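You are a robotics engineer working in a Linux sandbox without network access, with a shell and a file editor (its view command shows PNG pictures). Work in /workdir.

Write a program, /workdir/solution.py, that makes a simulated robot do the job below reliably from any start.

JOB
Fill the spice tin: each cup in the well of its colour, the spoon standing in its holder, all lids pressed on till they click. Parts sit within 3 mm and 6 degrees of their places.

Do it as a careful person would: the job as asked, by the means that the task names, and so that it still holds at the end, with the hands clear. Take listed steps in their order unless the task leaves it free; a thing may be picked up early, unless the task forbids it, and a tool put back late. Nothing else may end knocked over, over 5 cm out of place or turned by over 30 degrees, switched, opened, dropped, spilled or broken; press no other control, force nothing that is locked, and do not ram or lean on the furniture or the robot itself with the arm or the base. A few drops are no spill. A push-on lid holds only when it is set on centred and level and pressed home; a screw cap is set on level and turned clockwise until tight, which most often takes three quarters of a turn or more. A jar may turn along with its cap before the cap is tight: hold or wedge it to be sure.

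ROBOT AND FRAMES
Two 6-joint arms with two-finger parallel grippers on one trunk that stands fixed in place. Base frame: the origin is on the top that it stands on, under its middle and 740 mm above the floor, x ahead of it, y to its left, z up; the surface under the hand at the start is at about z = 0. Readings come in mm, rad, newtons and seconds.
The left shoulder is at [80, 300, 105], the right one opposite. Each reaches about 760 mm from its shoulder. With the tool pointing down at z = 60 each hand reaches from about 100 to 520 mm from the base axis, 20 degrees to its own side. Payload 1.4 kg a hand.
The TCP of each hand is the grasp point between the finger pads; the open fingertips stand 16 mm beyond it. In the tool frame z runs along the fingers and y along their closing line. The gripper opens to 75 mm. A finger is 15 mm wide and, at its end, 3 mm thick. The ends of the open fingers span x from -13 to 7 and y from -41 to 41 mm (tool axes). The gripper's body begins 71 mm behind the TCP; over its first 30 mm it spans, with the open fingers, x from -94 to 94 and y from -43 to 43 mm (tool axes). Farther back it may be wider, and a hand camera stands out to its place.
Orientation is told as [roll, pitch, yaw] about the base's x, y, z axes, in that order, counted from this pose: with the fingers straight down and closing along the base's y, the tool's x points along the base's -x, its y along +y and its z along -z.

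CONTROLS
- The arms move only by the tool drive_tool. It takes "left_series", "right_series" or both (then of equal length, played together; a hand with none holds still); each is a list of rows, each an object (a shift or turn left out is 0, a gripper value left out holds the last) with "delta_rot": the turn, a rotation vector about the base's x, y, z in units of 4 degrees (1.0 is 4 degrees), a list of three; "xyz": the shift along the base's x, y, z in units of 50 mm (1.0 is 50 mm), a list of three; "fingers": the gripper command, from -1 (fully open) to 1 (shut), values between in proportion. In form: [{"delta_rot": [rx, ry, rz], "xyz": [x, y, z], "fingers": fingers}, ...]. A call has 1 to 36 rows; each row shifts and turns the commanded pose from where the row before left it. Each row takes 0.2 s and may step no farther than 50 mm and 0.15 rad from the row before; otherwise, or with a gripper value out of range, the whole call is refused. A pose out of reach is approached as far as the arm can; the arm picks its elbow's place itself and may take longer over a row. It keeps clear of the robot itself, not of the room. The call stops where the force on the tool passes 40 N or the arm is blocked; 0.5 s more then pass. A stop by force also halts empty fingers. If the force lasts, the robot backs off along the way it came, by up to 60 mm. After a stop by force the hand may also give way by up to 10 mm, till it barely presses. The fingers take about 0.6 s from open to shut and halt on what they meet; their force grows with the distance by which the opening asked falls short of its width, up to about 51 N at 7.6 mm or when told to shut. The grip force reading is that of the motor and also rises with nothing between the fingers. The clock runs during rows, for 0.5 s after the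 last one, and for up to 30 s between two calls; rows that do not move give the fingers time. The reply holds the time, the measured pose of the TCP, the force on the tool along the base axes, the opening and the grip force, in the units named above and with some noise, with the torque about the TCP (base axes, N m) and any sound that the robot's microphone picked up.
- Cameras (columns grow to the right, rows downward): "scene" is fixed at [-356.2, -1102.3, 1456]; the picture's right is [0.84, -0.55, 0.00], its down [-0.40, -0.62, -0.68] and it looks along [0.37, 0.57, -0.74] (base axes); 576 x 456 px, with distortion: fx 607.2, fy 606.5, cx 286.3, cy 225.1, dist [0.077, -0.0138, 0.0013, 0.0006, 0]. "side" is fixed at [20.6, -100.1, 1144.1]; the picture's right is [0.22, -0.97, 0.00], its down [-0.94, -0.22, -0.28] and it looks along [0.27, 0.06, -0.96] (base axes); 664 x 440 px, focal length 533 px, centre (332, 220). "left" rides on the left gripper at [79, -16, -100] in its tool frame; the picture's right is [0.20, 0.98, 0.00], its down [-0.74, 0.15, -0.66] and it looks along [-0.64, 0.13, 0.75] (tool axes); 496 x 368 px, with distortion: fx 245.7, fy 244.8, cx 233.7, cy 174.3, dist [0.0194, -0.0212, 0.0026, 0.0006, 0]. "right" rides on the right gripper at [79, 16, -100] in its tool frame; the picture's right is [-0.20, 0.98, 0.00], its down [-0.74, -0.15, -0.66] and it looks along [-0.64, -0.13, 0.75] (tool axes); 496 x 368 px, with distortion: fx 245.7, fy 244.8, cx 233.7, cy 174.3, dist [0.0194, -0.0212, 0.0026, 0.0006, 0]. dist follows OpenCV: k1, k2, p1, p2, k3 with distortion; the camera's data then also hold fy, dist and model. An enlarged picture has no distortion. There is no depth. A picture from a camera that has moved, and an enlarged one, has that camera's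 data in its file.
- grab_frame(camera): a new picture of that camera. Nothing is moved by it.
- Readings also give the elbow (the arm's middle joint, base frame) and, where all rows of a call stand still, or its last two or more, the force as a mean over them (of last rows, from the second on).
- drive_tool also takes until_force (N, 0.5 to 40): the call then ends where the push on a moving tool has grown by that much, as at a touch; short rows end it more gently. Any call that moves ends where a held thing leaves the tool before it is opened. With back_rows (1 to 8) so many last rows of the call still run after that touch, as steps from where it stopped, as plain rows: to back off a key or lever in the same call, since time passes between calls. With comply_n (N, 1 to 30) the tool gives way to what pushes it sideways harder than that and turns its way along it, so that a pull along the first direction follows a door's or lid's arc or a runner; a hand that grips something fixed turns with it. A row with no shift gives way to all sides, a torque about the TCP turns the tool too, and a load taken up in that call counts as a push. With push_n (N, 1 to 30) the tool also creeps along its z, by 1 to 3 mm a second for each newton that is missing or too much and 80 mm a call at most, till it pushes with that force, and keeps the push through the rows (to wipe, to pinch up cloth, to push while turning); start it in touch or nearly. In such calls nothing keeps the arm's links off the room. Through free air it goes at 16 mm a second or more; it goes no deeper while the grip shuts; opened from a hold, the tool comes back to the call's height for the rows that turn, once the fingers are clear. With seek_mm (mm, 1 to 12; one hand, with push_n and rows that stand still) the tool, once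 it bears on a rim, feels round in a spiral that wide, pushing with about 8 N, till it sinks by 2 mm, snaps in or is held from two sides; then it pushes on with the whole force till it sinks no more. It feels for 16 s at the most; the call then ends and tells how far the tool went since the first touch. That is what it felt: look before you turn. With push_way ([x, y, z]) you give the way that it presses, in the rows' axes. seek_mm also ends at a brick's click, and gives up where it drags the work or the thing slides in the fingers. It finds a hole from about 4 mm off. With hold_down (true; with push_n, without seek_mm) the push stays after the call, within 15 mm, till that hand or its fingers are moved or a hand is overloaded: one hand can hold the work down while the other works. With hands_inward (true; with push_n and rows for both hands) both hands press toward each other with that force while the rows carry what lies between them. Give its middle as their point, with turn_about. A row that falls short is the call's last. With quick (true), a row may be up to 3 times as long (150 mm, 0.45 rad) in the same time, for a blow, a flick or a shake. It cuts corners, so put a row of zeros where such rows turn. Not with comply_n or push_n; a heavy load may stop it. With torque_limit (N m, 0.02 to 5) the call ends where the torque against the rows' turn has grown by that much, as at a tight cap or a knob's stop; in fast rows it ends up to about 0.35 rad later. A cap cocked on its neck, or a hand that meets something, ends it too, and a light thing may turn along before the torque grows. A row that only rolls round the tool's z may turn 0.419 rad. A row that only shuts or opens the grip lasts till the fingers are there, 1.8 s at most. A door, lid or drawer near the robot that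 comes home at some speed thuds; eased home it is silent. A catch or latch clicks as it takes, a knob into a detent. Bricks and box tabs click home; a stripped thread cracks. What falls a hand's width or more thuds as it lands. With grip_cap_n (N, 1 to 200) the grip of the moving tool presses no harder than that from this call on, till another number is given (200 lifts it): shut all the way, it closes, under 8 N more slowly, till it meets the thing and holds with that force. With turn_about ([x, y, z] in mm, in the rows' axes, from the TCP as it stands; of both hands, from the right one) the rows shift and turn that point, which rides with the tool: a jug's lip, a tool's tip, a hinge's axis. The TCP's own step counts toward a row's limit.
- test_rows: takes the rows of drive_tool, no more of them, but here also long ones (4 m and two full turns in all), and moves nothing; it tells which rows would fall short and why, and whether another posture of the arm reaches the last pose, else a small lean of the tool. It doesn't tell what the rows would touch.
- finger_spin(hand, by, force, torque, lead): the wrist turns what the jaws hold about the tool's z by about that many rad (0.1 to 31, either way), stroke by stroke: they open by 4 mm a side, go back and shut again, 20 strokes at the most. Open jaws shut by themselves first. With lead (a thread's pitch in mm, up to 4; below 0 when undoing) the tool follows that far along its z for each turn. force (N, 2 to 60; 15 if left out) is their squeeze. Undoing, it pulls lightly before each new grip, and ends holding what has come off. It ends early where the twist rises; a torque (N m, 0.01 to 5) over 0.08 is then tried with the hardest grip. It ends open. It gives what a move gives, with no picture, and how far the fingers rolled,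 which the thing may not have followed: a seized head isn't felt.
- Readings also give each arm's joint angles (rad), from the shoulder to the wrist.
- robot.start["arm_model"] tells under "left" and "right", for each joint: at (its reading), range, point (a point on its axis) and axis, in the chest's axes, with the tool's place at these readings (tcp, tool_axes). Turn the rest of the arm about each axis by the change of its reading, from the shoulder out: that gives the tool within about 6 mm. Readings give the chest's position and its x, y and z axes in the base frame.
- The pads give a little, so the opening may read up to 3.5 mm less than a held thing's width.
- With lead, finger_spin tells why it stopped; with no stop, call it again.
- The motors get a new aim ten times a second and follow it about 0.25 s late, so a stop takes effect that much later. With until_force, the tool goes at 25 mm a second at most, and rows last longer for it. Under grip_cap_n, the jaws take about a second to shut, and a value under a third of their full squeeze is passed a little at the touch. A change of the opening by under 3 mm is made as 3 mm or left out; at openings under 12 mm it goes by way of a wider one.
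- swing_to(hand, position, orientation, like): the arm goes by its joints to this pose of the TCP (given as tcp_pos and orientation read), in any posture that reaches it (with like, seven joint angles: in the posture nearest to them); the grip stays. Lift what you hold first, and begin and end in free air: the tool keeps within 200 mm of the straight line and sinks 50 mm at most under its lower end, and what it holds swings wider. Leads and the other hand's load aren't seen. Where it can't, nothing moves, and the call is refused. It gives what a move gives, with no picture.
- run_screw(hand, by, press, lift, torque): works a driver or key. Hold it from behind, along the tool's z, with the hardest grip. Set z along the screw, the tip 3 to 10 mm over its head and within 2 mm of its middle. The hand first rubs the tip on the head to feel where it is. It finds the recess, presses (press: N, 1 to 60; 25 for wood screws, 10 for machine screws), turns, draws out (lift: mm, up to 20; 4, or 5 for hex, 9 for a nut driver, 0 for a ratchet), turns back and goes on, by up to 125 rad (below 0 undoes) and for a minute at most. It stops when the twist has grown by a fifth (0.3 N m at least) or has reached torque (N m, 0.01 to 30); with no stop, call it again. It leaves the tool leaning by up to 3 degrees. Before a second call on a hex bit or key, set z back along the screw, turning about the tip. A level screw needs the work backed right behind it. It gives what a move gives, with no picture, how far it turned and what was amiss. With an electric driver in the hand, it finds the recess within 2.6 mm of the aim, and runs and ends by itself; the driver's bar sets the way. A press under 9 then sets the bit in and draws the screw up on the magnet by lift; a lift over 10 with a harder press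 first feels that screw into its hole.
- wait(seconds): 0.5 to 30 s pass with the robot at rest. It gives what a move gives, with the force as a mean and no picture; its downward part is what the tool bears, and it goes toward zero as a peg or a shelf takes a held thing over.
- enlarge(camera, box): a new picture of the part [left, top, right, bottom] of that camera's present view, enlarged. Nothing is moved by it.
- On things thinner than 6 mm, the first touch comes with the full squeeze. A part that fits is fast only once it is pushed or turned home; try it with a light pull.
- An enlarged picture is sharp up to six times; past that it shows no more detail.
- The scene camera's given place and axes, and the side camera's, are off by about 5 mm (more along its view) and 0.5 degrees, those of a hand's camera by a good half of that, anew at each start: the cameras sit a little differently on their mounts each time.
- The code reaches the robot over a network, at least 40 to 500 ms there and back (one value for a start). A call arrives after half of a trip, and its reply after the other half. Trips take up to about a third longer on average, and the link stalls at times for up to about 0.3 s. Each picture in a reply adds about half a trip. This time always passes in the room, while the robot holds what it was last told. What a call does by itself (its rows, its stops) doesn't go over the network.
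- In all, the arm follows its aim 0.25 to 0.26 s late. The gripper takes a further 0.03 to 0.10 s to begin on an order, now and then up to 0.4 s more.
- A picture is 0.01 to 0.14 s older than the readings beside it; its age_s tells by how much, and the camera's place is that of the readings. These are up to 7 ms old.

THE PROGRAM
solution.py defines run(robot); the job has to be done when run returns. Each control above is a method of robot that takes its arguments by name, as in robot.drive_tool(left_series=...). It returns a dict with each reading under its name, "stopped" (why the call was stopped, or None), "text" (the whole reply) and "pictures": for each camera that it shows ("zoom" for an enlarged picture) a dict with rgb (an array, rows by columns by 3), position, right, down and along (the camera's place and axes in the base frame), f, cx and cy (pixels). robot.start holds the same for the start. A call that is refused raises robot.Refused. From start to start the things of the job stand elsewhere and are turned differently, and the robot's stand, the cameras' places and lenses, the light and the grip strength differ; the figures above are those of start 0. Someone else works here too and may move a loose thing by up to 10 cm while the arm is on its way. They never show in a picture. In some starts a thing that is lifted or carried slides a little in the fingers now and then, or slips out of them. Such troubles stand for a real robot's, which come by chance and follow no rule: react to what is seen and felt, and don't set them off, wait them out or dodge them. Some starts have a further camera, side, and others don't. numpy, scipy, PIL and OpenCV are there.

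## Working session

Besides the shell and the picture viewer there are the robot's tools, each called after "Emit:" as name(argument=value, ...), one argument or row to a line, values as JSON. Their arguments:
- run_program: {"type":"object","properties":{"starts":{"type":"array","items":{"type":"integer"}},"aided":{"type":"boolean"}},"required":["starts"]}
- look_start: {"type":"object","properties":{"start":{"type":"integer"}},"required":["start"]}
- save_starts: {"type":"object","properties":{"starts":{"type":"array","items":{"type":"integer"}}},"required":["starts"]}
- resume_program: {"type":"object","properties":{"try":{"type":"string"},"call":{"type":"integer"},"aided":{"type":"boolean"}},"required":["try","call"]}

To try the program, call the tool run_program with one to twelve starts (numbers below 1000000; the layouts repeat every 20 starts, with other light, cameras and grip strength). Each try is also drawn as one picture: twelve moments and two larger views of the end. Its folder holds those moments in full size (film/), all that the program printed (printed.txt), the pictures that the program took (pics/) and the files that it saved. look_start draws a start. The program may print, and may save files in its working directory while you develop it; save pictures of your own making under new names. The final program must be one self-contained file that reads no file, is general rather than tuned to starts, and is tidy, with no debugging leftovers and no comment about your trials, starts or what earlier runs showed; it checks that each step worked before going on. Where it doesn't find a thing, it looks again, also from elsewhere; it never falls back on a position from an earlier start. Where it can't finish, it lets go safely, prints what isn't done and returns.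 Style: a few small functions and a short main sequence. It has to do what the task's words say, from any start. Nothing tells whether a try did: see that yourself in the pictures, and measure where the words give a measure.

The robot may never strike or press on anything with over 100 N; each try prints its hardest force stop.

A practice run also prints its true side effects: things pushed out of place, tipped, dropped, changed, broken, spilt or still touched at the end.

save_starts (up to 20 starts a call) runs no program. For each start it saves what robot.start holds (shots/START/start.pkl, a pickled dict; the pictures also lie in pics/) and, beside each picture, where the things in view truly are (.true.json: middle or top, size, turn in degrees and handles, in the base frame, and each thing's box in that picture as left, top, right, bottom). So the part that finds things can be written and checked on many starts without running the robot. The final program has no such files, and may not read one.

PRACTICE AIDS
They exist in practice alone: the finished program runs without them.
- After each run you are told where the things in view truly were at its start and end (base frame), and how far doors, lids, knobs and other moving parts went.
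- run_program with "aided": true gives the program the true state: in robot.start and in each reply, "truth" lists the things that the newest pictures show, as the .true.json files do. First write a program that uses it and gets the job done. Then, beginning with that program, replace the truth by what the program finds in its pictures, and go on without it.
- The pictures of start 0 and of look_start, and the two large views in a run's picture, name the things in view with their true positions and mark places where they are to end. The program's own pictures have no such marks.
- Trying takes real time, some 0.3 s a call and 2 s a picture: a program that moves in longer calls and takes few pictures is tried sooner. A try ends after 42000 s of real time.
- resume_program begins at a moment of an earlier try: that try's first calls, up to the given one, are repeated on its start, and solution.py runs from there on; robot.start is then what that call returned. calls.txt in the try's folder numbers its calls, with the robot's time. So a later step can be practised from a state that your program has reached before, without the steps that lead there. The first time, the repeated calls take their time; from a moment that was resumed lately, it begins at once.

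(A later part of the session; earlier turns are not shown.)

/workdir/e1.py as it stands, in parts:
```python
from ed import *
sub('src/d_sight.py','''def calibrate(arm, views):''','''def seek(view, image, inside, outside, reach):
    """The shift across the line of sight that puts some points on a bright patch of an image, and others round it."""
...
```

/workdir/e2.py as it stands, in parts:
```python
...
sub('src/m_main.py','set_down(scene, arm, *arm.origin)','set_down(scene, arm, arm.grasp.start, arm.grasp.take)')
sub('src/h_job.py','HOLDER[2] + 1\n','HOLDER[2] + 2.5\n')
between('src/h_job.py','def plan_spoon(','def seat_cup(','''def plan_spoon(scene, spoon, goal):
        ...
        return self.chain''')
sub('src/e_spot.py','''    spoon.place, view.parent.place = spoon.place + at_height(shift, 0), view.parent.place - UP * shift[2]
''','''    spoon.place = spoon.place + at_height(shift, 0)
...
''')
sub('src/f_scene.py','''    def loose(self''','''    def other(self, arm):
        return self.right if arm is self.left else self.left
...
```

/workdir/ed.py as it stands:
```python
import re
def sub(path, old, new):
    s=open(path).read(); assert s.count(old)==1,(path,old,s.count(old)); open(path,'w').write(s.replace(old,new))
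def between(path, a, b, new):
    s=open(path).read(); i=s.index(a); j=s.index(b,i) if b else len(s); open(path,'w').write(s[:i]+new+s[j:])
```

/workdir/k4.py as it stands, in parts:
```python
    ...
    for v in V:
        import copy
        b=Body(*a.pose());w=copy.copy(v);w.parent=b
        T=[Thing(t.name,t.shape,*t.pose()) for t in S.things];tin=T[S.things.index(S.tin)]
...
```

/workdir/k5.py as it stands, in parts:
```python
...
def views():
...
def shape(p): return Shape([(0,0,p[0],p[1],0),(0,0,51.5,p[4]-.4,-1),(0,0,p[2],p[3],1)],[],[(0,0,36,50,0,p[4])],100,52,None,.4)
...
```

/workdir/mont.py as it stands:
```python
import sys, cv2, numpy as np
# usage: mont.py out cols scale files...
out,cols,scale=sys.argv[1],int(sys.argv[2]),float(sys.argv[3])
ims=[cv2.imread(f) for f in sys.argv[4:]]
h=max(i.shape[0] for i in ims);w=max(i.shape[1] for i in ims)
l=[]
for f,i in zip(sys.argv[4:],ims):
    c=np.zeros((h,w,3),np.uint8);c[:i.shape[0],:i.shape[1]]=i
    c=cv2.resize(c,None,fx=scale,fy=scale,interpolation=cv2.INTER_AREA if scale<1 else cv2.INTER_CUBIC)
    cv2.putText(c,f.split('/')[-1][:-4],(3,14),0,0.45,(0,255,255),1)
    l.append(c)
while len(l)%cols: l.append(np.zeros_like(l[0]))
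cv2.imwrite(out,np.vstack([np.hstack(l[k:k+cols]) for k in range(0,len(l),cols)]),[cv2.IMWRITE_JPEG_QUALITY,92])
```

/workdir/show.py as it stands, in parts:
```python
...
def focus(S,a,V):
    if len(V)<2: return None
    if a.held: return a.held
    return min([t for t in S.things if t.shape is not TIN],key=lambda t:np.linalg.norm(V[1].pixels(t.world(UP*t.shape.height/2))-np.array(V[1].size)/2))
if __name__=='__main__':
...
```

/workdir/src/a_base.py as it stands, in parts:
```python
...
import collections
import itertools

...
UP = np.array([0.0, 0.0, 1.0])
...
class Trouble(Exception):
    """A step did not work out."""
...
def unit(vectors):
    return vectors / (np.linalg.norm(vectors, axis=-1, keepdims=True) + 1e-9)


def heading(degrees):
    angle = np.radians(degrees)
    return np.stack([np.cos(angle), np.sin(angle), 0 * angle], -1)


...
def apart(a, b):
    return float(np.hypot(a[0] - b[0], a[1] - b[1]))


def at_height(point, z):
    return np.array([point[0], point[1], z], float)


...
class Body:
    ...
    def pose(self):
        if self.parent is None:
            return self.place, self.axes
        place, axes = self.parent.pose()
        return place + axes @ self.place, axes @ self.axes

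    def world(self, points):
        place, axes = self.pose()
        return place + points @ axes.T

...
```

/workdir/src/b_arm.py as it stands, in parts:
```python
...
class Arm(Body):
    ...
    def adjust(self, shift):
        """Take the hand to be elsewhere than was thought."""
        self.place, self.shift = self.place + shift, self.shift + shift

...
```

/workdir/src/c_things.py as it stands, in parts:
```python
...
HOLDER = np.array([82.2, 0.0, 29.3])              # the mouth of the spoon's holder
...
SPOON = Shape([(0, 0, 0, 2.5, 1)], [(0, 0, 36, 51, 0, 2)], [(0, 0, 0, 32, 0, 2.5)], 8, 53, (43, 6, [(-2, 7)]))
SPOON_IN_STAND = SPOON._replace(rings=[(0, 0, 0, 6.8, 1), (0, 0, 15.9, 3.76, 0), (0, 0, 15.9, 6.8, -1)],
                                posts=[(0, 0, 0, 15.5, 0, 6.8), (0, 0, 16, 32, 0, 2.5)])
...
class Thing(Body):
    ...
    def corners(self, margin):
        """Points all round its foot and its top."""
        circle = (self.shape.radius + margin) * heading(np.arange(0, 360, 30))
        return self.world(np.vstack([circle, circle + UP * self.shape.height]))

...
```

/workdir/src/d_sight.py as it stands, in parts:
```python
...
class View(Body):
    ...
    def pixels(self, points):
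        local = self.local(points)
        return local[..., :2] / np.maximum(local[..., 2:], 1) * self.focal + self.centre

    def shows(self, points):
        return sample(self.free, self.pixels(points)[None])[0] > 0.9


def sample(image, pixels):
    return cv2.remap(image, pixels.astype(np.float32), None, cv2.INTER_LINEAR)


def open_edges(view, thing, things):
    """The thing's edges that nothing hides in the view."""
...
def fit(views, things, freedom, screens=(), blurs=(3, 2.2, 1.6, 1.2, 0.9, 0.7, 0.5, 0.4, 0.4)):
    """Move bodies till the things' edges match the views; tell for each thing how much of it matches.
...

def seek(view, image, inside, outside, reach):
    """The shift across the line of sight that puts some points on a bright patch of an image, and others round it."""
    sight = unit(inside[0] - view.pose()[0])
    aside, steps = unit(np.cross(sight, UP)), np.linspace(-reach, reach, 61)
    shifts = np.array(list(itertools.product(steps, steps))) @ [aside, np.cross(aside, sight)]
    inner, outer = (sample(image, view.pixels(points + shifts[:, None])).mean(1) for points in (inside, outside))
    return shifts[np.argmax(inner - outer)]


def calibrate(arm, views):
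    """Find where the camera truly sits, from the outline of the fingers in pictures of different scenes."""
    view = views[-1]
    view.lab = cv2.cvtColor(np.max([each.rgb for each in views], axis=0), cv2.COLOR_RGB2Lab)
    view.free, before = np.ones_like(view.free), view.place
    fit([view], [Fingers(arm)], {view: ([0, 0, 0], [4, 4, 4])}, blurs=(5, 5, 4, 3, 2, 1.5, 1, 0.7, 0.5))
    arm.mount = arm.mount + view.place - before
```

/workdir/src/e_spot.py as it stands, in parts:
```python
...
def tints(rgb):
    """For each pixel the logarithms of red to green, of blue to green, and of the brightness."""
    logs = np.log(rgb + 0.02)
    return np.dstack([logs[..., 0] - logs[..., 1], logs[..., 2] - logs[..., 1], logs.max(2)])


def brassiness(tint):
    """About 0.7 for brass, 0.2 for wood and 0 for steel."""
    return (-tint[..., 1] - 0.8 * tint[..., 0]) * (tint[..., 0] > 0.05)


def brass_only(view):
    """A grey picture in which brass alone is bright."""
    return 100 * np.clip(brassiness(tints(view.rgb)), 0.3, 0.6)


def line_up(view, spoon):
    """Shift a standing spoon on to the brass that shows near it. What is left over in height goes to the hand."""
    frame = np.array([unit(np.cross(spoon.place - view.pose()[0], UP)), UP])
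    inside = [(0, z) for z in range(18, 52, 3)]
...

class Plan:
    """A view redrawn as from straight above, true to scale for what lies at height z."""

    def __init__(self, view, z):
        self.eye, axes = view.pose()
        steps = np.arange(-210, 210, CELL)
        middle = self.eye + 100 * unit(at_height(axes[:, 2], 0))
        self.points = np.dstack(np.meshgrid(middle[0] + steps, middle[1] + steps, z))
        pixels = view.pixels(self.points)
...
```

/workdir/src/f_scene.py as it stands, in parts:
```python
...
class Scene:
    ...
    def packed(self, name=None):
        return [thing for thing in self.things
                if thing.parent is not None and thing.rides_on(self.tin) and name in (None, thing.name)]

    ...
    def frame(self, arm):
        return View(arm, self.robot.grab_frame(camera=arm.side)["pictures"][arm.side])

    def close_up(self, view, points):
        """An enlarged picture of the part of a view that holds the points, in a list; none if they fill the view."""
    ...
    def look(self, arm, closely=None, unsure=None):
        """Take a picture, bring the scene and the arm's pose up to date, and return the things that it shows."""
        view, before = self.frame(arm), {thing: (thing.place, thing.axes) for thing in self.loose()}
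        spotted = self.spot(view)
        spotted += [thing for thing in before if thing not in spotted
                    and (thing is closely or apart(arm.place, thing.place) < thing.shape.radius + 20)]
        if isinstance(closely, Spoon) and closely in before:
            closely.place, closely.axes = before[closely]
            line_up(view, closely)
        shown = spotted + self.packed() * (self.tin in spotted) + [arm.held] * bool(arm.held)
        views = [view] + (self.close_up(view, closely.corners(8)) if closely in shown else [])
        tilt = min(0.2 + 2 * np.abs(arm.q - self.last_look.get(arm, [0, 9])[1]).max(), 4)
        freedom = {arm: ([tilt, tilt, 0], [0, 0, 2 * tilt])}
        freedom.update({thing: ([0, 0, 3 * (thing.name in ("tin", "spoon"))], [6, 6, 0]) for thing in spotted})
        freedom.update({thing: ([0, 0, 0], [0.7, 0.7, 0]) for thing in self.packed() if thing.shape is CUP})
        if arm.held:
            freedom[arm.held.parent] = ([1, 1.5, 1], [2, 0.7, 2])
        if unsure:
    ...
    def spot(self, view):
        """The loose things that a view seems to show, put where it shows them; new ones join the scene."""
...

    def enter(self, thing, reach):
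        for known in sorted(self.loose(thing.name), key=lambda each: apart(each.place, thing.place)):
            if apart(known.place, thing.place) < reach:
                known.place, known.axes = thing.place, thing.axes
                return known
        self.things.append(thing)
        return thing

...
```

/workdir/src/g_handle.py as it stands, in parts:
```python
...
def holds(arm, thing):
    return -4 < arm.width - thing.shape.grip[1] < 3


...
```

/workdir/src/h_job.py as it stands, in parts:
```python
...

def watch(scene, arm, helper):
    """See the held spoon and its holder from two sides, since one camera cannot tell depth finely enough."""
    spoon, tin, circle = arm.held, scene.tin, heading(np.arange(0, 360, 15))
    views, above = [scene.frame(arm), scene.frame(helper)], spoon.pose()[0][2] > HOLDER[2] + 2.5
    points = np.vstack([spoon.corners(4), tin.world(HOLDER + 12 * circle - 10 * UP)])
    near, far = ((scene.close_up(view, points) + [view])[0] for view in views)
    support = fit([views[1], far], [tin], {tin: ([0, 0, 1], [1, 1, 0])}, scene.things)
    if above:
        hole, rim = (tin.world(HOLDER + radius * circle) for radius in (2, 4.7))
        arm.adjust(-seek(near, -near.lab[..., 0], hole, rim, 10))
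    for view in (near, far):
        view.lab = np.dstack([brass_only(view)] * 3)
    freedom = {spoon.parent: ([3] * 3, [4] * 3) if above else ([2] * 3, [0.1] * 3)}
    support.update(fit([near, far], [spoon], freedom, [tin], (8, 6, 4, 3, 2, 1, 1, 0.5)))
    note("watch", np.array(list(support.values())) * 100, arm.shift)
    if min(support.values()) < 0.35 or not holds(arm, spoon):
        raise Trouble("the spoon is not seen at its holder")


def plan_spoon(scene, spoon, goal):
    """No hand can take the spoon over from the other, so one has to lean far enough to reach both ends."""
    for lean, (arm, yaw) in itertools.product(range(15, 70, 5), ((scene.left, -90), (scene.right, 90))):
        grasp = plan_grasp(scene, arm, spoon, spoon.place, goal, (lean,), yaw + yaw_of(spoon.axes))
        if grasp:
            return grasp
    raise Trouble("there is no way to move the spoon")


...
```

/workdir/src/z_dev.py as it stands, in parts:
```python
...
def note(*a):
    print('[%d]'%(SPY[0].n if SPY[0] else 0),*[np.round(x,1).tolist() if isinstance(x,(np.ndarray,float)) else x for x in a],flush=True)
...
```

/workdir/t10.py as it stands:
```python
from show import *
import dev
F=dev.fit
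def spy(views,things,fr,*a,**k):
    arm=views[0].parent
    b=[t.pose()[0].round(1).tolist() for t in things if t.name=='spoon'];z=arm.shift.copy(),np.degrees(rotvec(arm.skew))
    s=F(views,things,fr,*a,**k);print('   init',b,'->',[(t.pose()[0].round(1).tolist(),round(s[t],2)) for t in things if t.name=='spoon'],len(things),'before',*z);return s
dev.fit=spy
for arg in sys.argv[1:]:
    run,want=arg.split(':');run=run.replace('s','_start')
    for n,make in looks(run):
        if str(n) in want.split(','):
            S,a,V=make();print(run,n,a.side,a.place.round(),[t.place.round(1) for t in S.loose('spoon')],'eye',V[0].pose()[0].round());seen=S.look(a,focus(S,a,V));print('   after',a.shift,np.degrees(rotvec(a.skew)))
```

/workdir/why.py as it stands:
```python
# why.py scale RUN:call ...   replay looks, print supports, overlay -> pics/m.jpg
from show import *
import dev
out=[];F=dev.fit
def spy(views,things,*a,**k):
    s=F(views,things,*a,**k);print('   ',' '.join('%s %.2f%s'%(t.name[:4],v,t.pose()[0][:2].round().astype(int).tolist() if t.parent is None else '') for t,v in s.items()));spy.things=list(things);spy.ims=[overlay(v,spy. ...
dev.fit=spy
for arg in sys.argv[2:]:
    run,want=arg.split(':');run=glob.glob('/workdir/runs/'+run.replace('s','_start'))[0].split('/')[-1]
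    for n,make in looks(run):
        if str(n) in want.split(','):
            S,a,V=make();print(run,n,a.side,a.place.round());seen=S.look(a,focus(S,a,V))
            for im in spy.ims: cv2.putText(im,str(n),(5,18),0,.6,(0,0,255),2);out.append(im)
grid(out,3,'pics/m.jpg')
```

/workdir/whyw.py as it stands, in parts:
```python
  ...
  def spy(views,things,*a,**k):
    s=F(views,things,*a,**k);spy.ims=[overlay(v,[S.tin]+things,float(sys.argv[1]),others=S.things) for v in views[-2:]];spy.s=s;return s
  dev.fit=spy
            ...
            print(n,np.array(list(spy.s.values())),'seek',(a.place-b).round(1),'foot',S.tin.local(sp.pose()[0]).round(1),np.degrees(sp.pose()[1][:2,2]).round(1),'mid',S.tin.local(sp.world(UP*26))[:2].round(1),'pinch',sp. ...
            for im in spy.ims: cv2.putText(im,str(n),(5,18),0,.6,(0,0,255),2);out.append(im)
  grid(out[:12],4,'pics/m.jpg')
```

Emit:
run_program(
  starts=[1,0,17,6],
  aided=true,
)

```text
start 1: the program ran to its end; ended at 181 s after 110 calls; force stops 0; side effects: none; picture: runs/023_start1/film.png
truly, at the start (base frame, mm): round spice tin middle [345.0, -199.0, 25.0], turned -89.0 degrees; little brass spoon middle [412.0, 263.0, 30.0], turned -89.0 degrees; mustard cup middle [207.0, -16.0, 25.0], turned -89.0 degrees; masoor cup middle [206.0, 76.0, 25.0], turned -89.0 degrees; turmeric cup middle [205.0, 168.0, 25.0], turned -89.0 degrees; fennel cup middle [203.0, 260.0, 25.0], turned -89.0 degrees; cumin cup middle [311.0, -14.0, 25.0], turned -89.0 degrees; chilli cup middle [310.0, 78.0, 25.0], turned -89.0 degrees; urad cup middle [309.0, 170.0, 25.0], turned -89.0 degrees; clear cup lid middle [307.0, 262.0, 16.0], turned -89.0 degrees; clear cup lid middle [415.0, -13.0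, 16.0], turned -89.0 degrees; clear cup lid middle [414.0, 79.0, 16.0], turned -89.0 degrees; clear cup lid middle [413.0, 171.0, 16.0], turned -89.0 degrees; clear cup lid middle [197.0, -387.0, 16.0], turned -92.0 degrees; clear cup lid middle [301.0, -391.0, 16.0], turned -92.0 degrees; clear cup lid middle [405.0, -394.0, 16.0], turned -92.0 degrees
truly, at the end (base frame, mm): round spice tin middle [345.0, -199.0, 25.0], turned -89.0 degrees; little brass spoon middle [427.0, -197.0, 38.0], turned -29.0 degrees; mustard cup middle [208.0, -16.0, 25.0], turned -89.0 degrees; masoor cup middle [206.0, 76.0, 25.0], turned -89.0 degrees; turmeric cup middle [205.0, 168.0, 25.0], turned -89.0 degrees; fennel cup middle [204.0, 260.0, 25.0], turned -89.0 degrees; cumin cup middle [312.0, -14.0, 25.0], turned -89.0 degrees; chilli cup middle [310.0, 78.0, 25.0], turned -89.0 degrees; urad cup middle [309.0, 170.0, 25.0], turned -89.0 degrees; clear cup lid middle [308.0, 262.0, 16.0], turned -89.0 degrees; clear cup lid middle [416.0, -13.0, 16.0], turned -89.0 degrees; clear cup lid middle [414.0, 79.0, 16.0], turned -89.0 degrees; clear cup lid middle [413.0, 171.0, 16.0], turned -89.0 degrees; clear cup lid middle [197.0, -387.0, 16.0], turned -92.0 degrees; clear cup lid middle [301.0, -391.0, 16.0], turned -92.0 degrees; clear cup lid middle [405.0, -394.0, 16.0], turned -92.0 degrees
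[23] mount [5.5, -0.1, 1.7] [1.1, -1.7, 1.0] [-0.0, -0.0, 0.4]
[42] mount [-0.7, -0.9, 0.0] [0.8, 0.3, 1.0] [-0.0, 0.0, 2.9]
[42] survey 17
[51] over spoon [0.2, -2.6, 23.0]
[55] over spoon [-1.4, -0.8, 18.3]
[56] down [-1.2, -1.3, -0.2]
[59] gripped 4.6 [0.4, 0.2, 1.0] [0.0, 0.2, -0.0]
[61] lifted [-1.9, -0.1, 0.8] [0.0, -0.2, -0.1]
[73] watch [76.2, 53.2] [3.5, 2.5, -6.7]
[81] settled [0.5, 0.1, 9.4]
[85] watch [76.3, 56.2] [4.2, 2.9, -5.5]
[85] mouth [1.6, 0.9, 9.9] [-1.1, 0.1] TRUE [81.0, 0.6] z33 t1
[95] settled [0.3, -0.0, 8.8]
[99] watch [75.7, 56.6] [3.7, 3.1, -6.7]
[99] mouth [-0.5, 0.3, 7.4] [-0.3, -0.2] TRUE [81.0, 0.6] z30 t3
[104] watch [75.0, 51.0] [3.7, 3.1, -6.7]
[104] sunk [0.6, -0.3, 2.1] [-0.4, -0.2] [3.9, -5.0, 1.9] TRUE [82.0, -0.4] z24 t2
[108] seated spoon True [-0.2, -0.1, -0.0] 1.9 TRUE [82.0, 0.6] z12 t3

start 0: the program ran to its end; ended at 212 s after 114 calls; force stops 0; side effects: none; picture: runs/023_start0/film.png
truly, at the start (base frame, mm): round spice tin middle [377.0, -86.0, 25.0], turned -84.0 degrees; little brass spoon middle [447.0, 369.0, 30.0], turned -90.0 degrees; mustard cup middle [237.0, 94.0, 25.0], turned -90.0 degrees; masoor cup middle [237.0, 186.0, 25.0], turned -90.0 degrees; turmeric cup middle [238.0, 278.0, 25.0], turned -90.0 degrees; fennel cup middle [239.0, 370.0, 25.0], turned -90.0 degrees; cumin cup middle [341.0, 94.0, 25.0], turned -90.0 degrees; chilli cup middle [341.0, 186.0, 25.0], turned -90.0 degrees; urad cup middle [342.0, 278.0, 25.0], turned -90.0 degrees; clear cup lid middle [343.0, 370.0, 16.0], turned -90.0 degrees; clear cup lid middle [445.0, 93.0, 16.0], turned -90.0 degrees; clear cup lid middle [445.0, 185.0, 16.0], turned -90.0 degrees; clear cup lid middle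 [446.0, 277.0, 16.0], turned -90.0 degrees; clear cup lid middle [221.0, -308.0, 16.0], turned -84.0 degrees; clear cup lid middle [324.0, -297.0, 16.0], turned -84.0 degrees; clear cup lid middle [427.0, -285.0, 16.0], turned -84.0 degrees
truly, at the end (base frame, mm): round spice tin middle [377.0, -86.0, 25.0], turned -84.0 degrees; little brass spoon middle [457.0, -78.0, 38.0], turned -33.0 degrees; mustard cup middle [237.0, 94.0, 25.0], turned -90.0 degrees; masoor cup middle [237.0, 186.0, 25.0], turned -90.0 degrees; turmeric cup middle [238.0, 278.0, 25.0], turned -90.0 degrees; fennel cup middle [239.0, 370.0, 25.0], turned -90.0 degrees; cumin cup middle [341.0, 94.0, 25.0], turned -90.0 degrees; chilli cup middle [341.0, 186.0, 25.0], turned -90.0 degrees; urad cup middle [342.0, 278.0, 25.0], turned -90.0 degrees; clear cup lid middle [343.0, 370.0, 16.0], turned -90.0 degrees; clear cup lid middle [445.0, 93.0, 16.0], turned -90.0 degrees; clear cup lid middle [445.0, 185.0, 16.0], turned -90.0 degrees; clear cup lid middle [446.0, 277.0, 16.0], turned -90.0 degrees; clear cup lid middle [221.0, -308.0, 16.0], turned -84.0 degrees; clear cup lid middle [324.0, -297.0, 16.0], turned -84.0 degrees; clear cup lid middle [427.0, -285.0, 16.0], turned -84.0 degrees
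[23] mount [1.9, -0.7, 0.1] [-0.8, -0.6, 1.2] [-0.0, -0.0, 3.6]
[42] mount [0.2, 0.2, 3.8] [-1.2, 0.2, 2.1] [-0.0, 0.0, 0.5]
[42] survey 16
[51] over spoon [-2.8, -0.2, 20.4]
[55] over spoon [-2.0, -0.7, 19.0]
[59] over spoon [-1.1, 0.2, 20.1]
[60] down [-1.2, -0.6, 0.0]
[63] gripped 4.6 [1.3, 0.6, 0.8] [-0.2, 0.5, 0.1]
[65] lifted [-1.9, 0.2, -0.0] [-0.2, -0.1, 0.1]
[77] watch [80.3, 57.3] [-1.4, 2.7, 0.7]
[87] settled [0.8, -0.8, 8.9]
[91] watch [80.0, 58.9] [-1.6, 3.1, 0.2]
[91] mouth [1.2, -0.2, 7.9] [0.3, -0.8] TRUE [82.3, -1.6] z30 t3
[99] settled [-0.7, -0.2, 10.3]
[103] watch [80.1, 58.0] [-1.8, 2.8, 0.2]
[103] mouth [-1.0, -0.4, 11.1] [-0.1, 0.0] TRUE [80.4, -0.4] z33 t3
[108] watch [79.8, 48.5] [-1.8, 2.8, 0.2]
[108] sunk [-0.2, -0.5, 2.6] [0.9, -0.8] [2.6, -3.3, 1.4] TRUE [81.4, -0.5] z24 t2
[112] seated spoon True [-1.0, 0.8, -0.9] 1.1 TRUE [80.4, -0.4] z12 t0

start 17: the program ran to its end; ended at 136 s after 96 calls; force stops 0; side effects: none; picture: runs/023_start17/film.png
truly, at the start (base frame, mm): round spice tin middle [407.0, -197.0, 25.0], turned -90.0 degrees; little brass spoon middle [468.0, 253.0, 30.0], turned -90.0 degrees; mustard cup middle [260.0, -23.0, 25.0], turned -90.0 degrees; masoor cup middle [260.0, 69.0, 25.0], turned -90.0 degrees; turmeric cup middle [260.0, 161.0, 25.0], turned -90.0 degrees; fennel cup middle [260.0, 253.0, 25.0], turned -90.0 degrees; cumin cup middle [364.0, -23.0, 25.0], turned -90.0 degrees; chilli cup middle [364.0, 69.0, 25.0], turned -90.0 degrees; urad cup middle [364.0, 161.0, 25.0], turned -90.0 degrees; clear cup lid middle [364.0, 253.0, 16.0], turned -90.0 degrees; clear cup lid middle [468.0, -23.0, 16.0], turned -90.0 degrees; clear cup lid middle [468.0, 69.0, 16.0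], turned -90.0 degrees; clear cup lid middle [468.0, 161.0, 16.0], turned -90.0 degrees; clear cup lid middle [239.0, -387.0, 16.0], turned -87.0 degrees; clear cup lid middle [343.0, -383.0, 16.0], turned -87.0 degrees; clear cup lid middle [447.0, -378.0, 16.0], turned -87.0 degrees
truly, at the end (base frame, mm): round spice tin middle [407.0, -197.0, 25.0], turned -90.0 degrees; little brass spoon middle [489.0, -196.0, 38.0], turned -32.0 degrees; mustard cup middle [260.0, -23.0, 25.0], turned -90.0 degrees; masoor cup middle [260.0, 69.0, 25.0], turned -90.0 degrees; turmeric cup middle [260.0, 161.0, 25.0], turned -90.0 degrees; fennel cup middle [260.0, 253.0, 25.0], turned -90.0 degrees; cumin cup middle [364.0, -23.0, 25.0], turned -90.0 degrees; chilli cup middle [364.0, 69.0, 25.0], turned -90.0 degrees; urad cup middle [364.0, 161.0, 25.0], turned -90.0 degrees; clear cup lid middle [364.0, 253.0, 16.0], turned -90.0 degrees; clear cup lid middle [468.0, -23.0, 16.0], turned -90.0 degrees; clear cup lid middle [468.0, 69.0, 16.0], turned -90.0 degrees; clear cup lid middle [468.0, 161.0, 16.0], turned -90.0 degrees; clear cup lid middle [239.0, -387.0, 16.0], turned -87.0 degrees; clear cup lid middle [343.0, -383.0, 16.0], turned -87.0 degrees; clear cup lid middle [447.0, -378.0, 16.0], turned -87.0 degrees
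[23] mount [-4.5, -1.1, 2.0] [1.2, -1.9, 0.7] [-0.0, -0.0, -0.2]
[42] mount [-0.6, 0.9, -0.5] [-2.6, -2.8, 1.6] [-0.0, 0.0, 5.0]
[42] survey 16
[51] over spoon [-6.2, -0.7, 26.8]
[55] over spoon [1.4, -0.2, 18.0]
[56] down [1.1, -0.5, 0.5]
[59] gripped 4.4 [1.0, 0.2, -1.3] [0.2, 0.2, -0.4]
[61] lifted [-0.8, 0.1, -1.6] [0.2, -0.0, -0.4]
[73] watch [77.4, 52.3] [-3.6, -10.0, 9.2]
[75] settled [-0.3, 0.6, 12.1]
[79] watch [76.6, 48.0] [-3.1, -8.8, 9.2]
[79] mouth [1.7, 0.9, 11.9] [-1.0, -0.0] TRUE [80.0, 1.0] z32 t3
[81] settled [-0.2, -0.5, 11.8]
[85] watch [76.5, 48.8] [-3.1, -8.8, 9.2]
[85] mouth [0.3, -0.4, 10.7] [-1.0, -0.1] TRUE [78.0, 0.0] z31 t2
[90] watch [73.0, 39.9] [-3.1, -8.8, 9.2]
[90] sunk [1.5, 0.1, -2.2] [-0.8, -0.3] [1.5, -0.8, 0.5] TRUE [81.0, 0.0] z19 t2
[94] seated spoon True [-0.9, -0.2, -0.2] 0.9 TRUE [82.0, 1.0] z12 t0

start 6: the program ran to its end; ended at 134 s after 71 calls; force stops 0; side effects: spice spoon is still touched; picture: runs/023_start6/film.png
truly, at the start (base frame, mm): round spice tin middle [384.0, -300.0, 25.0], turned -88.0 degrees; little brass spoon middle [439.0, 176.0, 30.0], turned -87.0 degrees; mustard cup middle [245.0, -111.0, 25.0], turned -87.0 degrees; masoor cup middle [240.0, -19.0, 25.0], turned -87.0 degrees; turmeric cup middle [236.0, 73.0, 25.0], turned -87.0 degrees; fennel cup middle [231.0, 165.0, 25.0], turned -87.0 degrees; cumin cup middle [349.0, -105.0, 25.0], turned -87.0 degrees; chilli cup middle [344.0, -14.0, 25.0], turned -87.0 degrees; urad cup middle [339.0, 78.0, 25.0], turned -87.0 degrees; clear cup lid middle [335.0, 170.0, 16.0], turned -87.0 degrees; clear cup lid middle [453.0, -100.0, 16.0], turned -87.0 degrees; clear cup lid middle [448.0, -8.0, 16.0], turned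 -87.0 degrees; clear cup lid middle [443.0, 84.0, 16.0], turned -87.0 degrees; clear cup lid middle [243.0, -489.0, 16.0], turned -90.0 degrees; clear cup lid middle [347.0, -488.0, 16.0], turned -90.0 degrees; clear cup lid middle [451.0, -488.0, 16.0], turned -90.0 degrees
truly, at the end (base frame, mm): round spice tin middle [384.0, -300.0, 25.0], turned -88.0 degrees; little brass spoon middle [462.0, -301.0, 97.0], turned -178.0 degrees; mustard cup middle [245.0, -111.0, 25.0], turned -87.0 degrees; masoor cup middle [241.0, -19.0, 25.0], turned -87.0 degrees; turmeric cup middle [236.0, 73.0, 25.0], turned -87.0 degrees; fennel cup middle [231.0, 165.0, 25.0], turned -87.0 degrees; cumin cup middle [349.0, -105.0, 25.0], turned -87.0 degrees; chilli cup middle [345.0, -13.0, 25.0], turned -87.0 degrees; urad cup middle [340.0, 78.0, 25.0], turned -87.0 degrees; clear cup lid middle [335.0, 170.0, 16.0], turned -87.0 degrees; clear cup lid middle [453.0, -100.0, 16.0], turned -87.0 degrees; clear cup lid middle [448.0, -8.0, 16.0], turned -87.0 degrees; clear cup lid middle [444.0, 84.0, 16.0], turned -87.0 degrees; clear cup lid middle [243.0, -489.0, 16.0], turned -90.0 degrees; clear cup lid middle [347.0, -488.0, 16.0], turned -90.0 degrees; clear cup lid middle [451.0, -488.0, 16.0], turned -90.0 degrees
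[23] mount [2.8, -1.8, 1.6] [2.5, 0.2, -2.7] [-0.0, 0.0, 4.8]
[42] mount [2.7, 0.8, 3.9] [1.8, -0.1, 0.7] [-0.0, -0.0, 1.4]
[42] survey 15
[52] over spoon [-3.5, 0.3, 5.0]
[56] over spoon [-1.4, 0.3, 17.5]
[57] down [-1.4, 0.5, 4.6]
[62] gripped 4.5 [-0.2, -0.3, -0.5] [-0.1, 0.2, 0.1]
[64] lifted [-1.9, -0.2, -1.0] [-0.0, -0.0, 0.0]
[71] TROUBLE the tin is not where it was
```

```bash
cd /workdir && python whyw.py 1 023s17:85 023s0:103 | cut -c1-170 && cp pics/m.jpg pics/m1.jpg && tail -n 8 runs/023_start6/calls.txt && python why.py 1.3 023s6:66,70 && python mont.py pics/m2.jpg 1 1 pics/m1.jpg pics/m.jpg
```

```text
85 [0.49] seek [0. 0. 0.] foot [81.9 -0.  34. ] [-1.  -0.1] mid [81.4 -0.1] pinch [-2.5  0.1 -0.6] [[78.0, 1.3, 31.0, 2]]
103 [0.58] seek [-0.1 -0.3  0. ] foot [80.6  0.2 34.4] [-0.1  0. ] mid [80.6  0.2] pinch [-2.4 -0.1  3.3] [[80.4, 0.3, 33.0, 3]]
64 119.5 s grab_frame
65 124.4 s drive_tool
66 124.6 s grab_frame
67 125.1 s enlarge
68 128.3 s drive_tool
69 133.5 s drive_tool
70 133.7 s grab_frame
71 134.1 s enlarge
023_start6 66 right [ 295. -297.  179.]
    tin 0.75[386, -303] lid 0.23[339, -485] lid 0.27[447, -491] lid 0.37[459, -104] spoo 0.85
023_start6 70 left [ 345. -118.  191.]
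    lid 0.67[453, -112] cumi 0.50[344, -119] lid 0.42[445, -486]
```

View /workdir/pics/m2.jpg

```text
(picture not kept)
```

```bash
cd /workdir && cat > e3.py <<'E'
from ed import *
between('src/d_sight.py','def seek(','def calibrate(','''def seek(view, thing, screens, reach):
    """The shift across the line of sight, up to `reach`, that lays a thing's edges best on those of the picture."""
    points, ways = open_edges(view, thing, screens)
    if len(points) < 10:
        return np.zeros(3)
    sight = unit(points.mean(0) - view.pose()[0])
    aside, steps = unit(np.cross(sight, UP)), np.linspace(-reach, reach, 61)
    shifts = np.array(list(itertools.product(steps, steps))) @ [aside, np.cross(aside, sight)]
    normal = 1.5 * unit(view.pixels(points + 0.1 * ways) - view.pixels(points))[:, ::-1] * [1, -1]
    spots, smooth = view.pixels(points + shifts[:, None]), cv2.GaussianBlur(view.lab, None, 1)
    strength = ((sample(smooth, spots + normal) - sample(smooth, spots - normal)) ** 2).sum(2)
    return shifts[np.argmax((strength / (strength + 50) * sample(view.free, spots)).sum(1))]


''')
between('src/e_spot.py','def brass_only(','class Plan:','''def brass_only(view):
    """The view as a grey picture in which brass alone is bright."""
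    view = copy.copy(view)
    view.lab = 100 * np.dstack([np.clip(brassiness(tints(view.rgb)), 0.3, 0.6)] * 3)
    return view


''')
sub('src/a_base.py','import itertools','import copy\nimport itertools')
sub('src/f_scene.py','''        if isinstance(closely, Spoon) and closely in before:
            closely.place, closely.axes = before[closely]
            line_up(view, closely)
''','''        if closely in before and (closely.name == "spoon" or closely not in plain):
            closely.place, closely.axes = before[closely]
            self.line_up(view, closely)
''')
sub('src/f_scene.py','''        spotted = self.spot(view)
        spotted += [thing for thing in before if thing not in spotted
                    and (thing is closely or apart(arm.place, thing.place) < thing.shape.radius + 20)]
''','''        plain = self.spot(view)
        spotted = plain + [thing for thing in before if thing not in plain
                           and (thing is closely or apart(arm.place, thing.place) < thing.shape.radius + 20)]
''')
sub('src/f_scene.py','''    def enter(self''','''    def line_up(self, view, thing):
        """Shift a known thing to where a view shows it. What is left over in height goes to the hand."""
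        shift = seek(brass_only(view) if thing.name == "spoon" else view, thing, self.things, 24)
        thing.place = thing.place + at_height(shift, 0)
        view.parent.adjust(-shift[2] * UP)

    def enter(self''')
sub('src/h_job.py','''        hole, rim = (tin.world(HOLDER + radius * circle) for radius in (2, 4.7))
        arm.adjust(-seek(near, -near.lab[..., 0], hole, rim, 10))
    for view in (near, far):
        view.lab = np.dstack([brass_only(view)] * 3)
''','''        arm.adjust(-seek(near, tin, scene.things, 10))
''')
sub('src/h_job.py','fit([near, far], [spoon]','fit([brass_only(near), brass_only(far)], [spoon]')
sub('show.py','''    if a.held: return a.held
''','''    if len(S.packed())<2 and S.tin and np.ptp(V[1].pixels(S.tin.corners(0)),axis=0).max()<600 and V[1].shows(S.tin.world(UP*30)[None])[0]: return S.tin
    if a.held: return a.held
''')
E
python e3.py; python t10.py 022s0:44,49 022s6:45 022s17:44,49,53 022s1:44,49,53 | grep init | cut -c1-90; python why.py 1 023s6:70; python whyw.py 1 023s17:all 023s0:all 023s1:all 022s1:all 021s4:all | cut -c1-170
```

```text
   init [[446.1, 373.2, 4.0]] -> [([446.3, 371.8, 4.0], np.float64(0.76))] 1 before [-0.  
   init [[448.1, 367.4, 4.0]] -> [([448.5, 365.8, 4.0], np.float64(0.76))] 1 before [-0.  
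   init [[438.4, 183.6, 4.0]] -> [([439.6, 184.0, 4.0], np.float64(0.74))] 1 before [ 0.  
   init [[466.5, 252.2, 4.0]] -> [([469.7, 256.1, 4.0], np.float64(0.77))] 3 before [-0.  
   init [[470.7, 253.3, 4.0]] -> [([472.4, 246.4, 4.0], np.float64(0.77))] 1 before [-0.  
   init [[469.1, 261.1, 4.0]] -> [([469.5, 254.8, 4.0], np.float64(0.43))] 1 before [-0.  
   init [[417.9, 265.4, 4.0]] -> [([415.5, 263.9, 4.0], np.float64(0.75))] 3 before [0.   
   init [[413.0, 254.1, 4.0]] -> [([411.8, 258.3, 4.0], np.float64(0.76))] 1 before [0. 0.
   init [[411.8, 257.0, 4.0]] -> [([411.6, 258.0, 4.0], np.float64(0.77))] 1 before [0.   
023_start6 70 left [ 345. -118.  191.]
    lid 0.64[451, -110] cumi 0.47[344, -116] tin 0.80[377, -309]
73 [0.52] seek [ 0.2 -1.2  2.2] foot [74.7  4.  67.8] [0.8 1. ] mid [75.1  4.5] pinch [-3.6  0.4 -3.8] [[74.9, 6.2, 63.0, 3]]
79 [0.48] seek [ 0.1 -0.   0.7] foot [80.9  0.8 36.5] [-0.6 -0. ] mid [80.6  0.8] pinch [-3.1 -0.  -3. ] [[80.0, 2.3, 32.0, 3]]
85 [0.49] seek [-0.5 -1.3  0.7] foot [79.4 -0.4 34.8] [-0.5 -0.2] mid [79.2 -0.5] pinch [-1.7 -0.1 -2.3] [[78.0, 1.3, 31.0, 2]]
90 [0.4] seek [0. 0. 0.] foot [83.1  0.4 21.1] [-0.8 -0.2] mid [82.7  0.3] pinch [-2.5  0.1 -0.6] [[81.0, 1.4, 19.0, 2]]
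77 [0.59] seek [ 1.1  3.6 -1.1] foot [82.   5.1 59.6] [-1.8  0.3] mid [81.2  5.3] pinch [-2.9 -0.1  3.4] [[80.9, 5.2, 59.0, 1]]
91 [0.59] seek [-1.   0.5 -1.7] foot [82.3  0.2 30.5] [ 1.  -1.2] mid [82.7 -0.4] pinch [-3.1  0.1  4.1] [[82.3, -0.9, 30.0, 3]]
103 [0.6] seek [-0.8  0.1 -1.1] foot [80.6  0.3 33.7] [ 0.5 -0.2] mid [80.8  0.2] pinch [-3.5  0.   3.6] [[80.4, 0.3, 33.0, 3]]
108 [0.49] seek [0. 0. 0.] foot [81.4 -0.1 25.9] [ 0.9 -0.8] mid [81.8 -0.5] pinch [-2.3 -0.1  3.2] [[81.4, 0.1, 24.0, 2]]
73 [0.54] seek [-2.2 -0.2 -4.2] foot [77.5  0.1 48.4] [-1.1 -0.6] mid [77.  -0.2] pinch [-3.8 -0.9  6. ] [[77.0, 1.7, 48.0, 1]]
85 [0.57] seek [ 0.2 -0.1  0.6] foot [82.2  1.1 33.3] [-1.4 -0. ] mid [81.5  1.1] pinch [-2.9 -0.7  5.6] [[81.0, 2.7, 33.0, 1]]
99 [0.58] seek [-0.7  0.3 -2.2] foot [81.1  0.6 30.1] [ 0.1 -0.3] mid [81.2  0.5] pinch [-3.  -0.6  6.4] [[81.0, 2.7, 30.0, 3]]
104 [0.51] seek [0. 0. 0.] foot [82.3  0.  25.4] [-0.4 -0.2] mid [82.1 -0.1] pinch [-2.4 -0.7  6.2] [[82.0, 1.8, 24.0, 2]]
73 [0.63] seek [4.6 4.7 2.5] foot [81.9 -0.6 76.4] [-1.8  0.9] mid [81.1 -0.2] pinch [-2.7 -0.8  5.4] [[80.0, 0.5, 76.0, 0]]
86 [0.48] seek [0. 0. 0.] foot [81.5  1.1 31.2] [0.4 1. ] mid [81.7  1.5] pinch [-1.9 -1.3 -3.6] [[90.9, 5.5, 25.0, 3]]
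82 [0.54] seek [-0.1  5.3 -0.3] foot [76.1 -1.6 74.1] [-0.1  0.2] mid [76.  -1.5] pinch [-2.8  0.8  3.6] [[77.0, -0.2, 73.0, 0]]
89 [0.53] seek [-0.1  0.3 -0.3] foot [81.  -0.4 36.8] [0.7 0.4] mid [81.3 -0.2] pinch [-4.2  0.6  5.5] [[81.0, 0.6, 36.0, 1]]
97 [0.53] seek [0.  0.3 0. ] foot [81.7 -0.3 37.8] [-0.4  0.5] mid [81.6 -0. ] pinch [-4.9  0.4  6.2] [[81.0, 1.7, 37.0, 0]]
102 [0.48] seek [0. 0. 0.] foot [81.  -0.4 19.4] [2.1 0.8] mid [82.  -0.1] pinch [-0.6  0.2  9.8] [[81.0, 1.6, 24.0, 1]]
```

```bash
cd /workdir && python - <<'E'
from ed import *
sub('src/h_job.py','''    if above:
        arm.adjust(-seek(near, tin, scene.things, 10))
''','''    arm.adjust(-seek(near, tin, scene.things, 10))
''')
sub('whyw.py',"for im in spy.ims: cv2.putText","for im,c in zip(spy.ims,spy.c): im=cv2.getRectSubPix(im,(400,400),tuple(map(float,c*float(sys.argv[1]))));cv2.putText")
sub('whyw.py',"spy.s=s;","spy.s=s;spy.c=[v.pixels(S.tin.world(HOLDER+UP*12)) for v in views[-2:]];")
E
python whyw.py 2.5 023s17:73,79,85,90 | cut -c1-170
```

```text
73 [0.52] seek [ 0.2 -1.2  2.2] foot [74.7  4.  67.8] [0.8 1. ] mid [75.1  4.5] pinch [-3.6  0.4 -3.8] [[74.9, 6.2, 63.0, 3]]
79 [0.48] seek [ 0.1 -0.   0.7] foot [80.9  0.8 36.5] [-0.6 -0. ] mid [80.6  0.8] pinch [-3.1 -0.  -3. ] [[80.0, 2.3, 32.0, 3]]
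85 [0.49] seek [-0.5 -1.3  0.7] foot [79.4 -0.4 34.8] [-0.5 -0.2] mid [79.2 -0.5] pinch [-1.7 -0.1 -2.3] [[78.0, 1.3, 31.0, 2]]
90 [0.36] seek [-0.5 -1.2  1. ] foot [80.9  0.3 22.1] [ 1.4 -1.8] mid [81.6 -0.5] pinch [-2.5  0.1 -0.6] [[81.0, 1.4, 19.0, 2]]
```

View /workdir/pics/m.jpg

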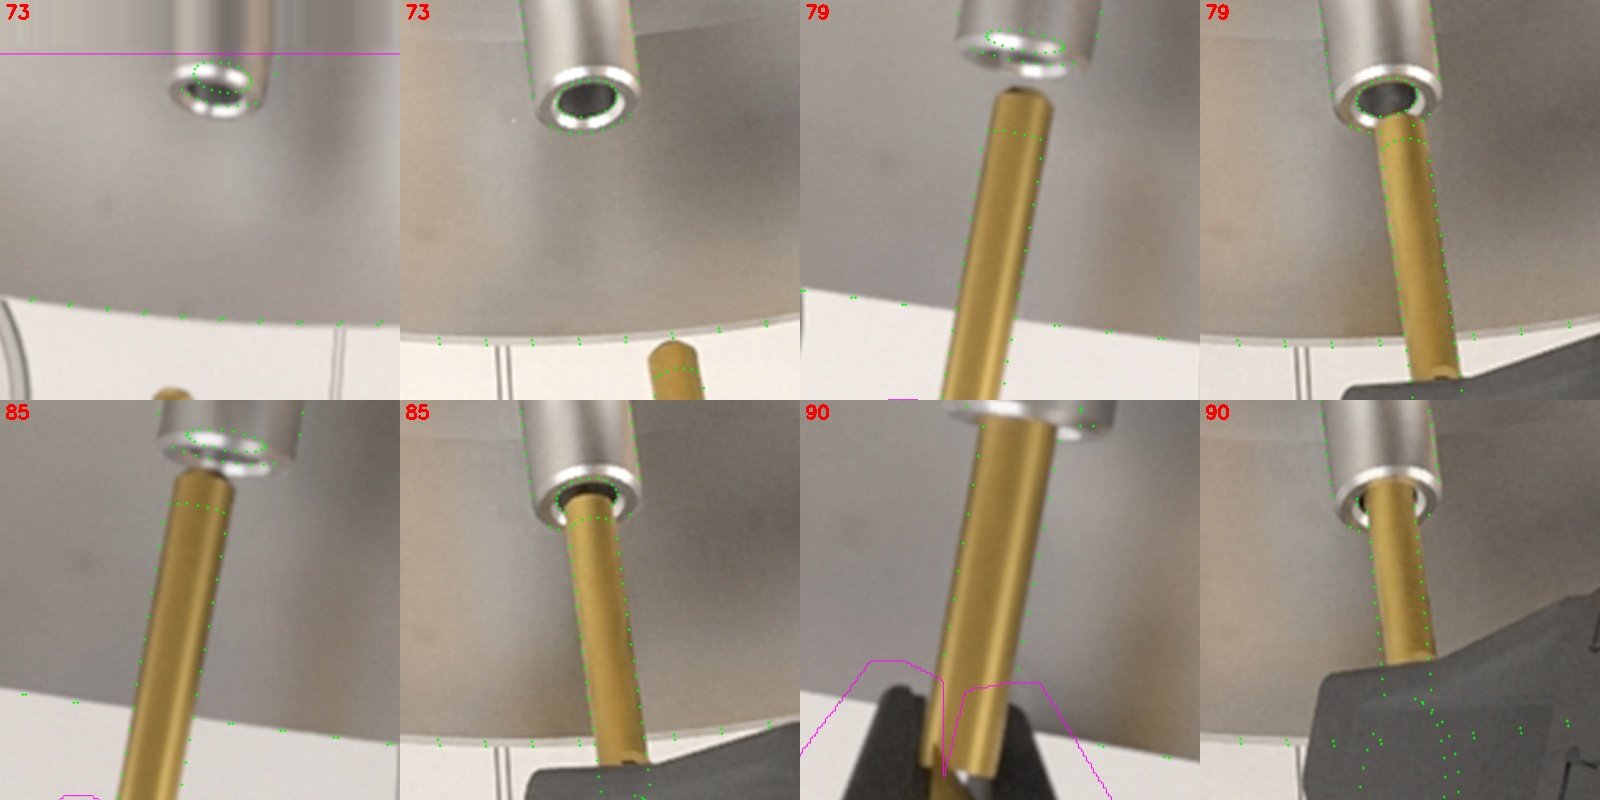

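```bash
cd /workdir && python - <<'E'
from ed import *
between('src/h_job.py','def watch(','def plan_spoon(','''def watch(scene, arm, helper):
    """See the held spoon's handle and the holder from two sides, since one camera cannot tell depth finely enough."""
    spoon, tin, views = arm.held, scene.tin, [scene.frame(arm), scene.frame(helper)]
    points = np.vstack([spoon.corners(4), tin.world(HOLDER + 12 * heading(np.arange(0, 360, 30)) - 10 * UP)])
    near, far = ((scene.close_up(view, points) + [view])[0] for view in views)
    support = fit([views[1], far], [tin], {tin: ([0, 0, 1], [1, 1, 0])}, scene.things)
    arm.adjust(-seek(near, tin, scene.things, 10))
    support.update(fit([brass_only(near), brass_only(far)], [Thing("handle", HANDLE, np.zeros(3), parent=spoon)],
                       {spoon.parent: ([3] * 3, [4] * 3)}, [tin], (8, 6, 4, 3, 2, 1, 1, 0.5)))
    note("watch", np.array(list(support.values())) * 100, arm.shift)
    if min(support.values()) < 0.35 or not holds(arm, spoon):
        raise Trouble("the spoon is not seen at its holder")


''')
sub('src/c_things.py','''SPOON_IN_STAND =''','''HANDLE = SPOON._replace(rings=[(0, 0, 0, 2, 1)], tubes=[], posts=[(0, 0, 0.6, 25, 0, 2.5)])
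SPOON_IN_STAND =''')
E
python whyw.py 2.5 023s17:all 023s0:all 023s1:all 022s1:all 021s4:all 021s1:100,105,137,142 | cut -c1-170
```

```text
73 [0.74] seek [ 0.2 -1.2  2.2] foot [74.7  4.1 68.1] [1.2 0.6] mid [75.3  4.4] pinch [-3.9  0.3 -3.7] [[74.9, 6.2, 63.0, 3]]
79 [0.83] seek [ 0.1 -0.   0.7] foot [80.9  0.9 33.7] [-0.5 -0.3] mid [80.7  0.8] pinch [-0.8 -0.1 -1.4] [[80.0, 2.3, 32.0, 3]]
85 [0.84] seek [-0.5 -1.3  0.7] foot [79.3 -0.4 32.5] [-0.  -0.3] mid [79.3 -0.6] pinch [ 0.2 -0.1 -0.9] [[78.0, 1.3, 31.0, 2]]
90 [0.81] seek [-0.5 -1.2  1. ] foot [80.7 -0.  22. ] [-1.2 -0.2] mid [80.2 -0.1] pinch [-1.3 -0.3 -2.5] [[81.0, 1.4, 19.0, 2]]
77 [0.86] seek [ 1.1  3.6 -1.1] foot [81.6  5.3 59.3] [ 0.2 -0.6] mid [81.7  5. ] pinch [-3.8  0.1  4.3] [[80.9, 5.2, 59.0, 1]]
91 [0.86] seek [-1.   0.5 -1.7] foot [82.3  0.2 30.1] [ 1.1 -1.4] mid [82.8 -0.5] pinch [-2.9  0.   4.5] [[82.3, -0.9, 30.0, 3]]
103 [0.86] seek [-0.8  0.1 -1.1] foot [80.5  0.3 33.2] [ 1.  -0.6] mid [80.9  0.1] pinch [-3.5  0.   4.1] [[80.4, 0.3, 33.0, 3]]
108 [0.86] seek [-0.3  0.5 -0.9] foot [81.9 -0.1 25. ] [ 0.2 -0.2] mid [82.  -0.2] pinch [-2.6  0.   3.4] [[81.4, 0.1, 24.0, 2]]
73 [0.84] seek [-2.2 -0.2 -4.2] foot [77.2  0.1 48.2] [ 0.4 -0.7] mid [77.4 -0.3] pinch [-4.1 -0.6  6.6] [[77.0, 1.7, 48.0, 1]]
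85 [0.86] seek [ 0.2 -0.1  0.6] foot [81.9  1.1 33.1] [-0.2 -0.1] mid [81.8  1.1] pinch [-3.2 -0.4  6.1] [[81.0, 2.7, 33.0, 1]]
99 [0.86] seek [-0.7  0.3 -2.2] foot [80.9  0.7 29.8] [ 0.6 -0.4] mid [81.2  0.5] pinch [-2.9 -0.5  6.8] [[81.0, 2.7, 30.0, 3]]
104 [0.86] seek [-0.4 -0.2 -1. ] foot [81.6 -0.2 24.5] [-0.1  0.1] mid [81.6 -0.2] pinch [-2.3 -0.5  6.2] [[82.0, 1.8, 24.0, 2]]
73 [0.81] seek [4.6 4.7 2.5] foot [81.5 -0.5 76.2] [0.1 0.4] mid [81.6 -0.4] pinch [-3.3 -0.4  6.2] [[80.0, 0.5, 76.0, 0]]
86 [0.83] seek [ 2.8  5.3 -0.3] foot [90.6  3.4 27.8] [-0.5 -0.4] mid [90.4  3.2] pinch [-4.8 -1.4  3.6] [[90.9, 5.5, 25.0, 3]]
82 [0.85] seek [-0.1  5.3 -0.3] foot [76.1 -1.6 73.7] [0.  0.2] mid [76.1 -1.5] pinch [-2.5  0.7  3.9] [[77.0, -0.2, 73.0, 0]]
89 [0.86] seek [-0.1  0.3 -0.3] foot [81.  -0.4 36.3] [0.6 0.3] mid [81.2 -0.2] pinch [-3.8  0.6  5.6] [[81.0, 0.6, 36.0, 1]]
97 [0.86] seek [0.  0.3 0. ] foot [81.7 -0.2 37.3] [-0.4  0.5] mid [81.5 -0. ] pinch [-4.5  0.4  6.4] [[81.0, 1.7, 37.0, 0]]
102 [0.86] seek [-0.  -1.   0.3] foot [82.2 -1.3 19.7] [0.5 0.3] mid [82.5 -1.2] pinch [-0.7 -0.1  9.8] [[81.0, 1.6, 24.0, 1]]
100 [0.84] seek [ 0.3 -0.5  1.6] foot [81.1 -0.4 40.5] [-0.3  1.6] mid [81.   0.3] pinch [-2.9  0.3 -4.4] [[80.0, 2.9, 39.0, 3]]
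105 [0.85] seek [-0.4 -0.6 -0.7] foot [83.3 -1.3 28.8] [-4.2  3.2] mid [81.4  0.1] pinch [-2.8 -0.2 -3.6] [[81.0, 1.6, 28.0, 4]]
137 [0.85] seek [0.2 0.3 0.3] foot [82.5  0.7 35.7] [ 0.7 -0.5] mid [82.8  0.4] pinch [-1.5 -0.6 -5.4] [[83.0, -0.1, 35.0, 4]]
142 [0.86] seek [0.2 0.3 0.3] foot [86.3 -3.3 30. ] [-0.8  0.9] mid [86.  -2.9] pinch [-1.4 -0.7 -5.6] [[86.0, -3.2, 30.0, 3]]
```

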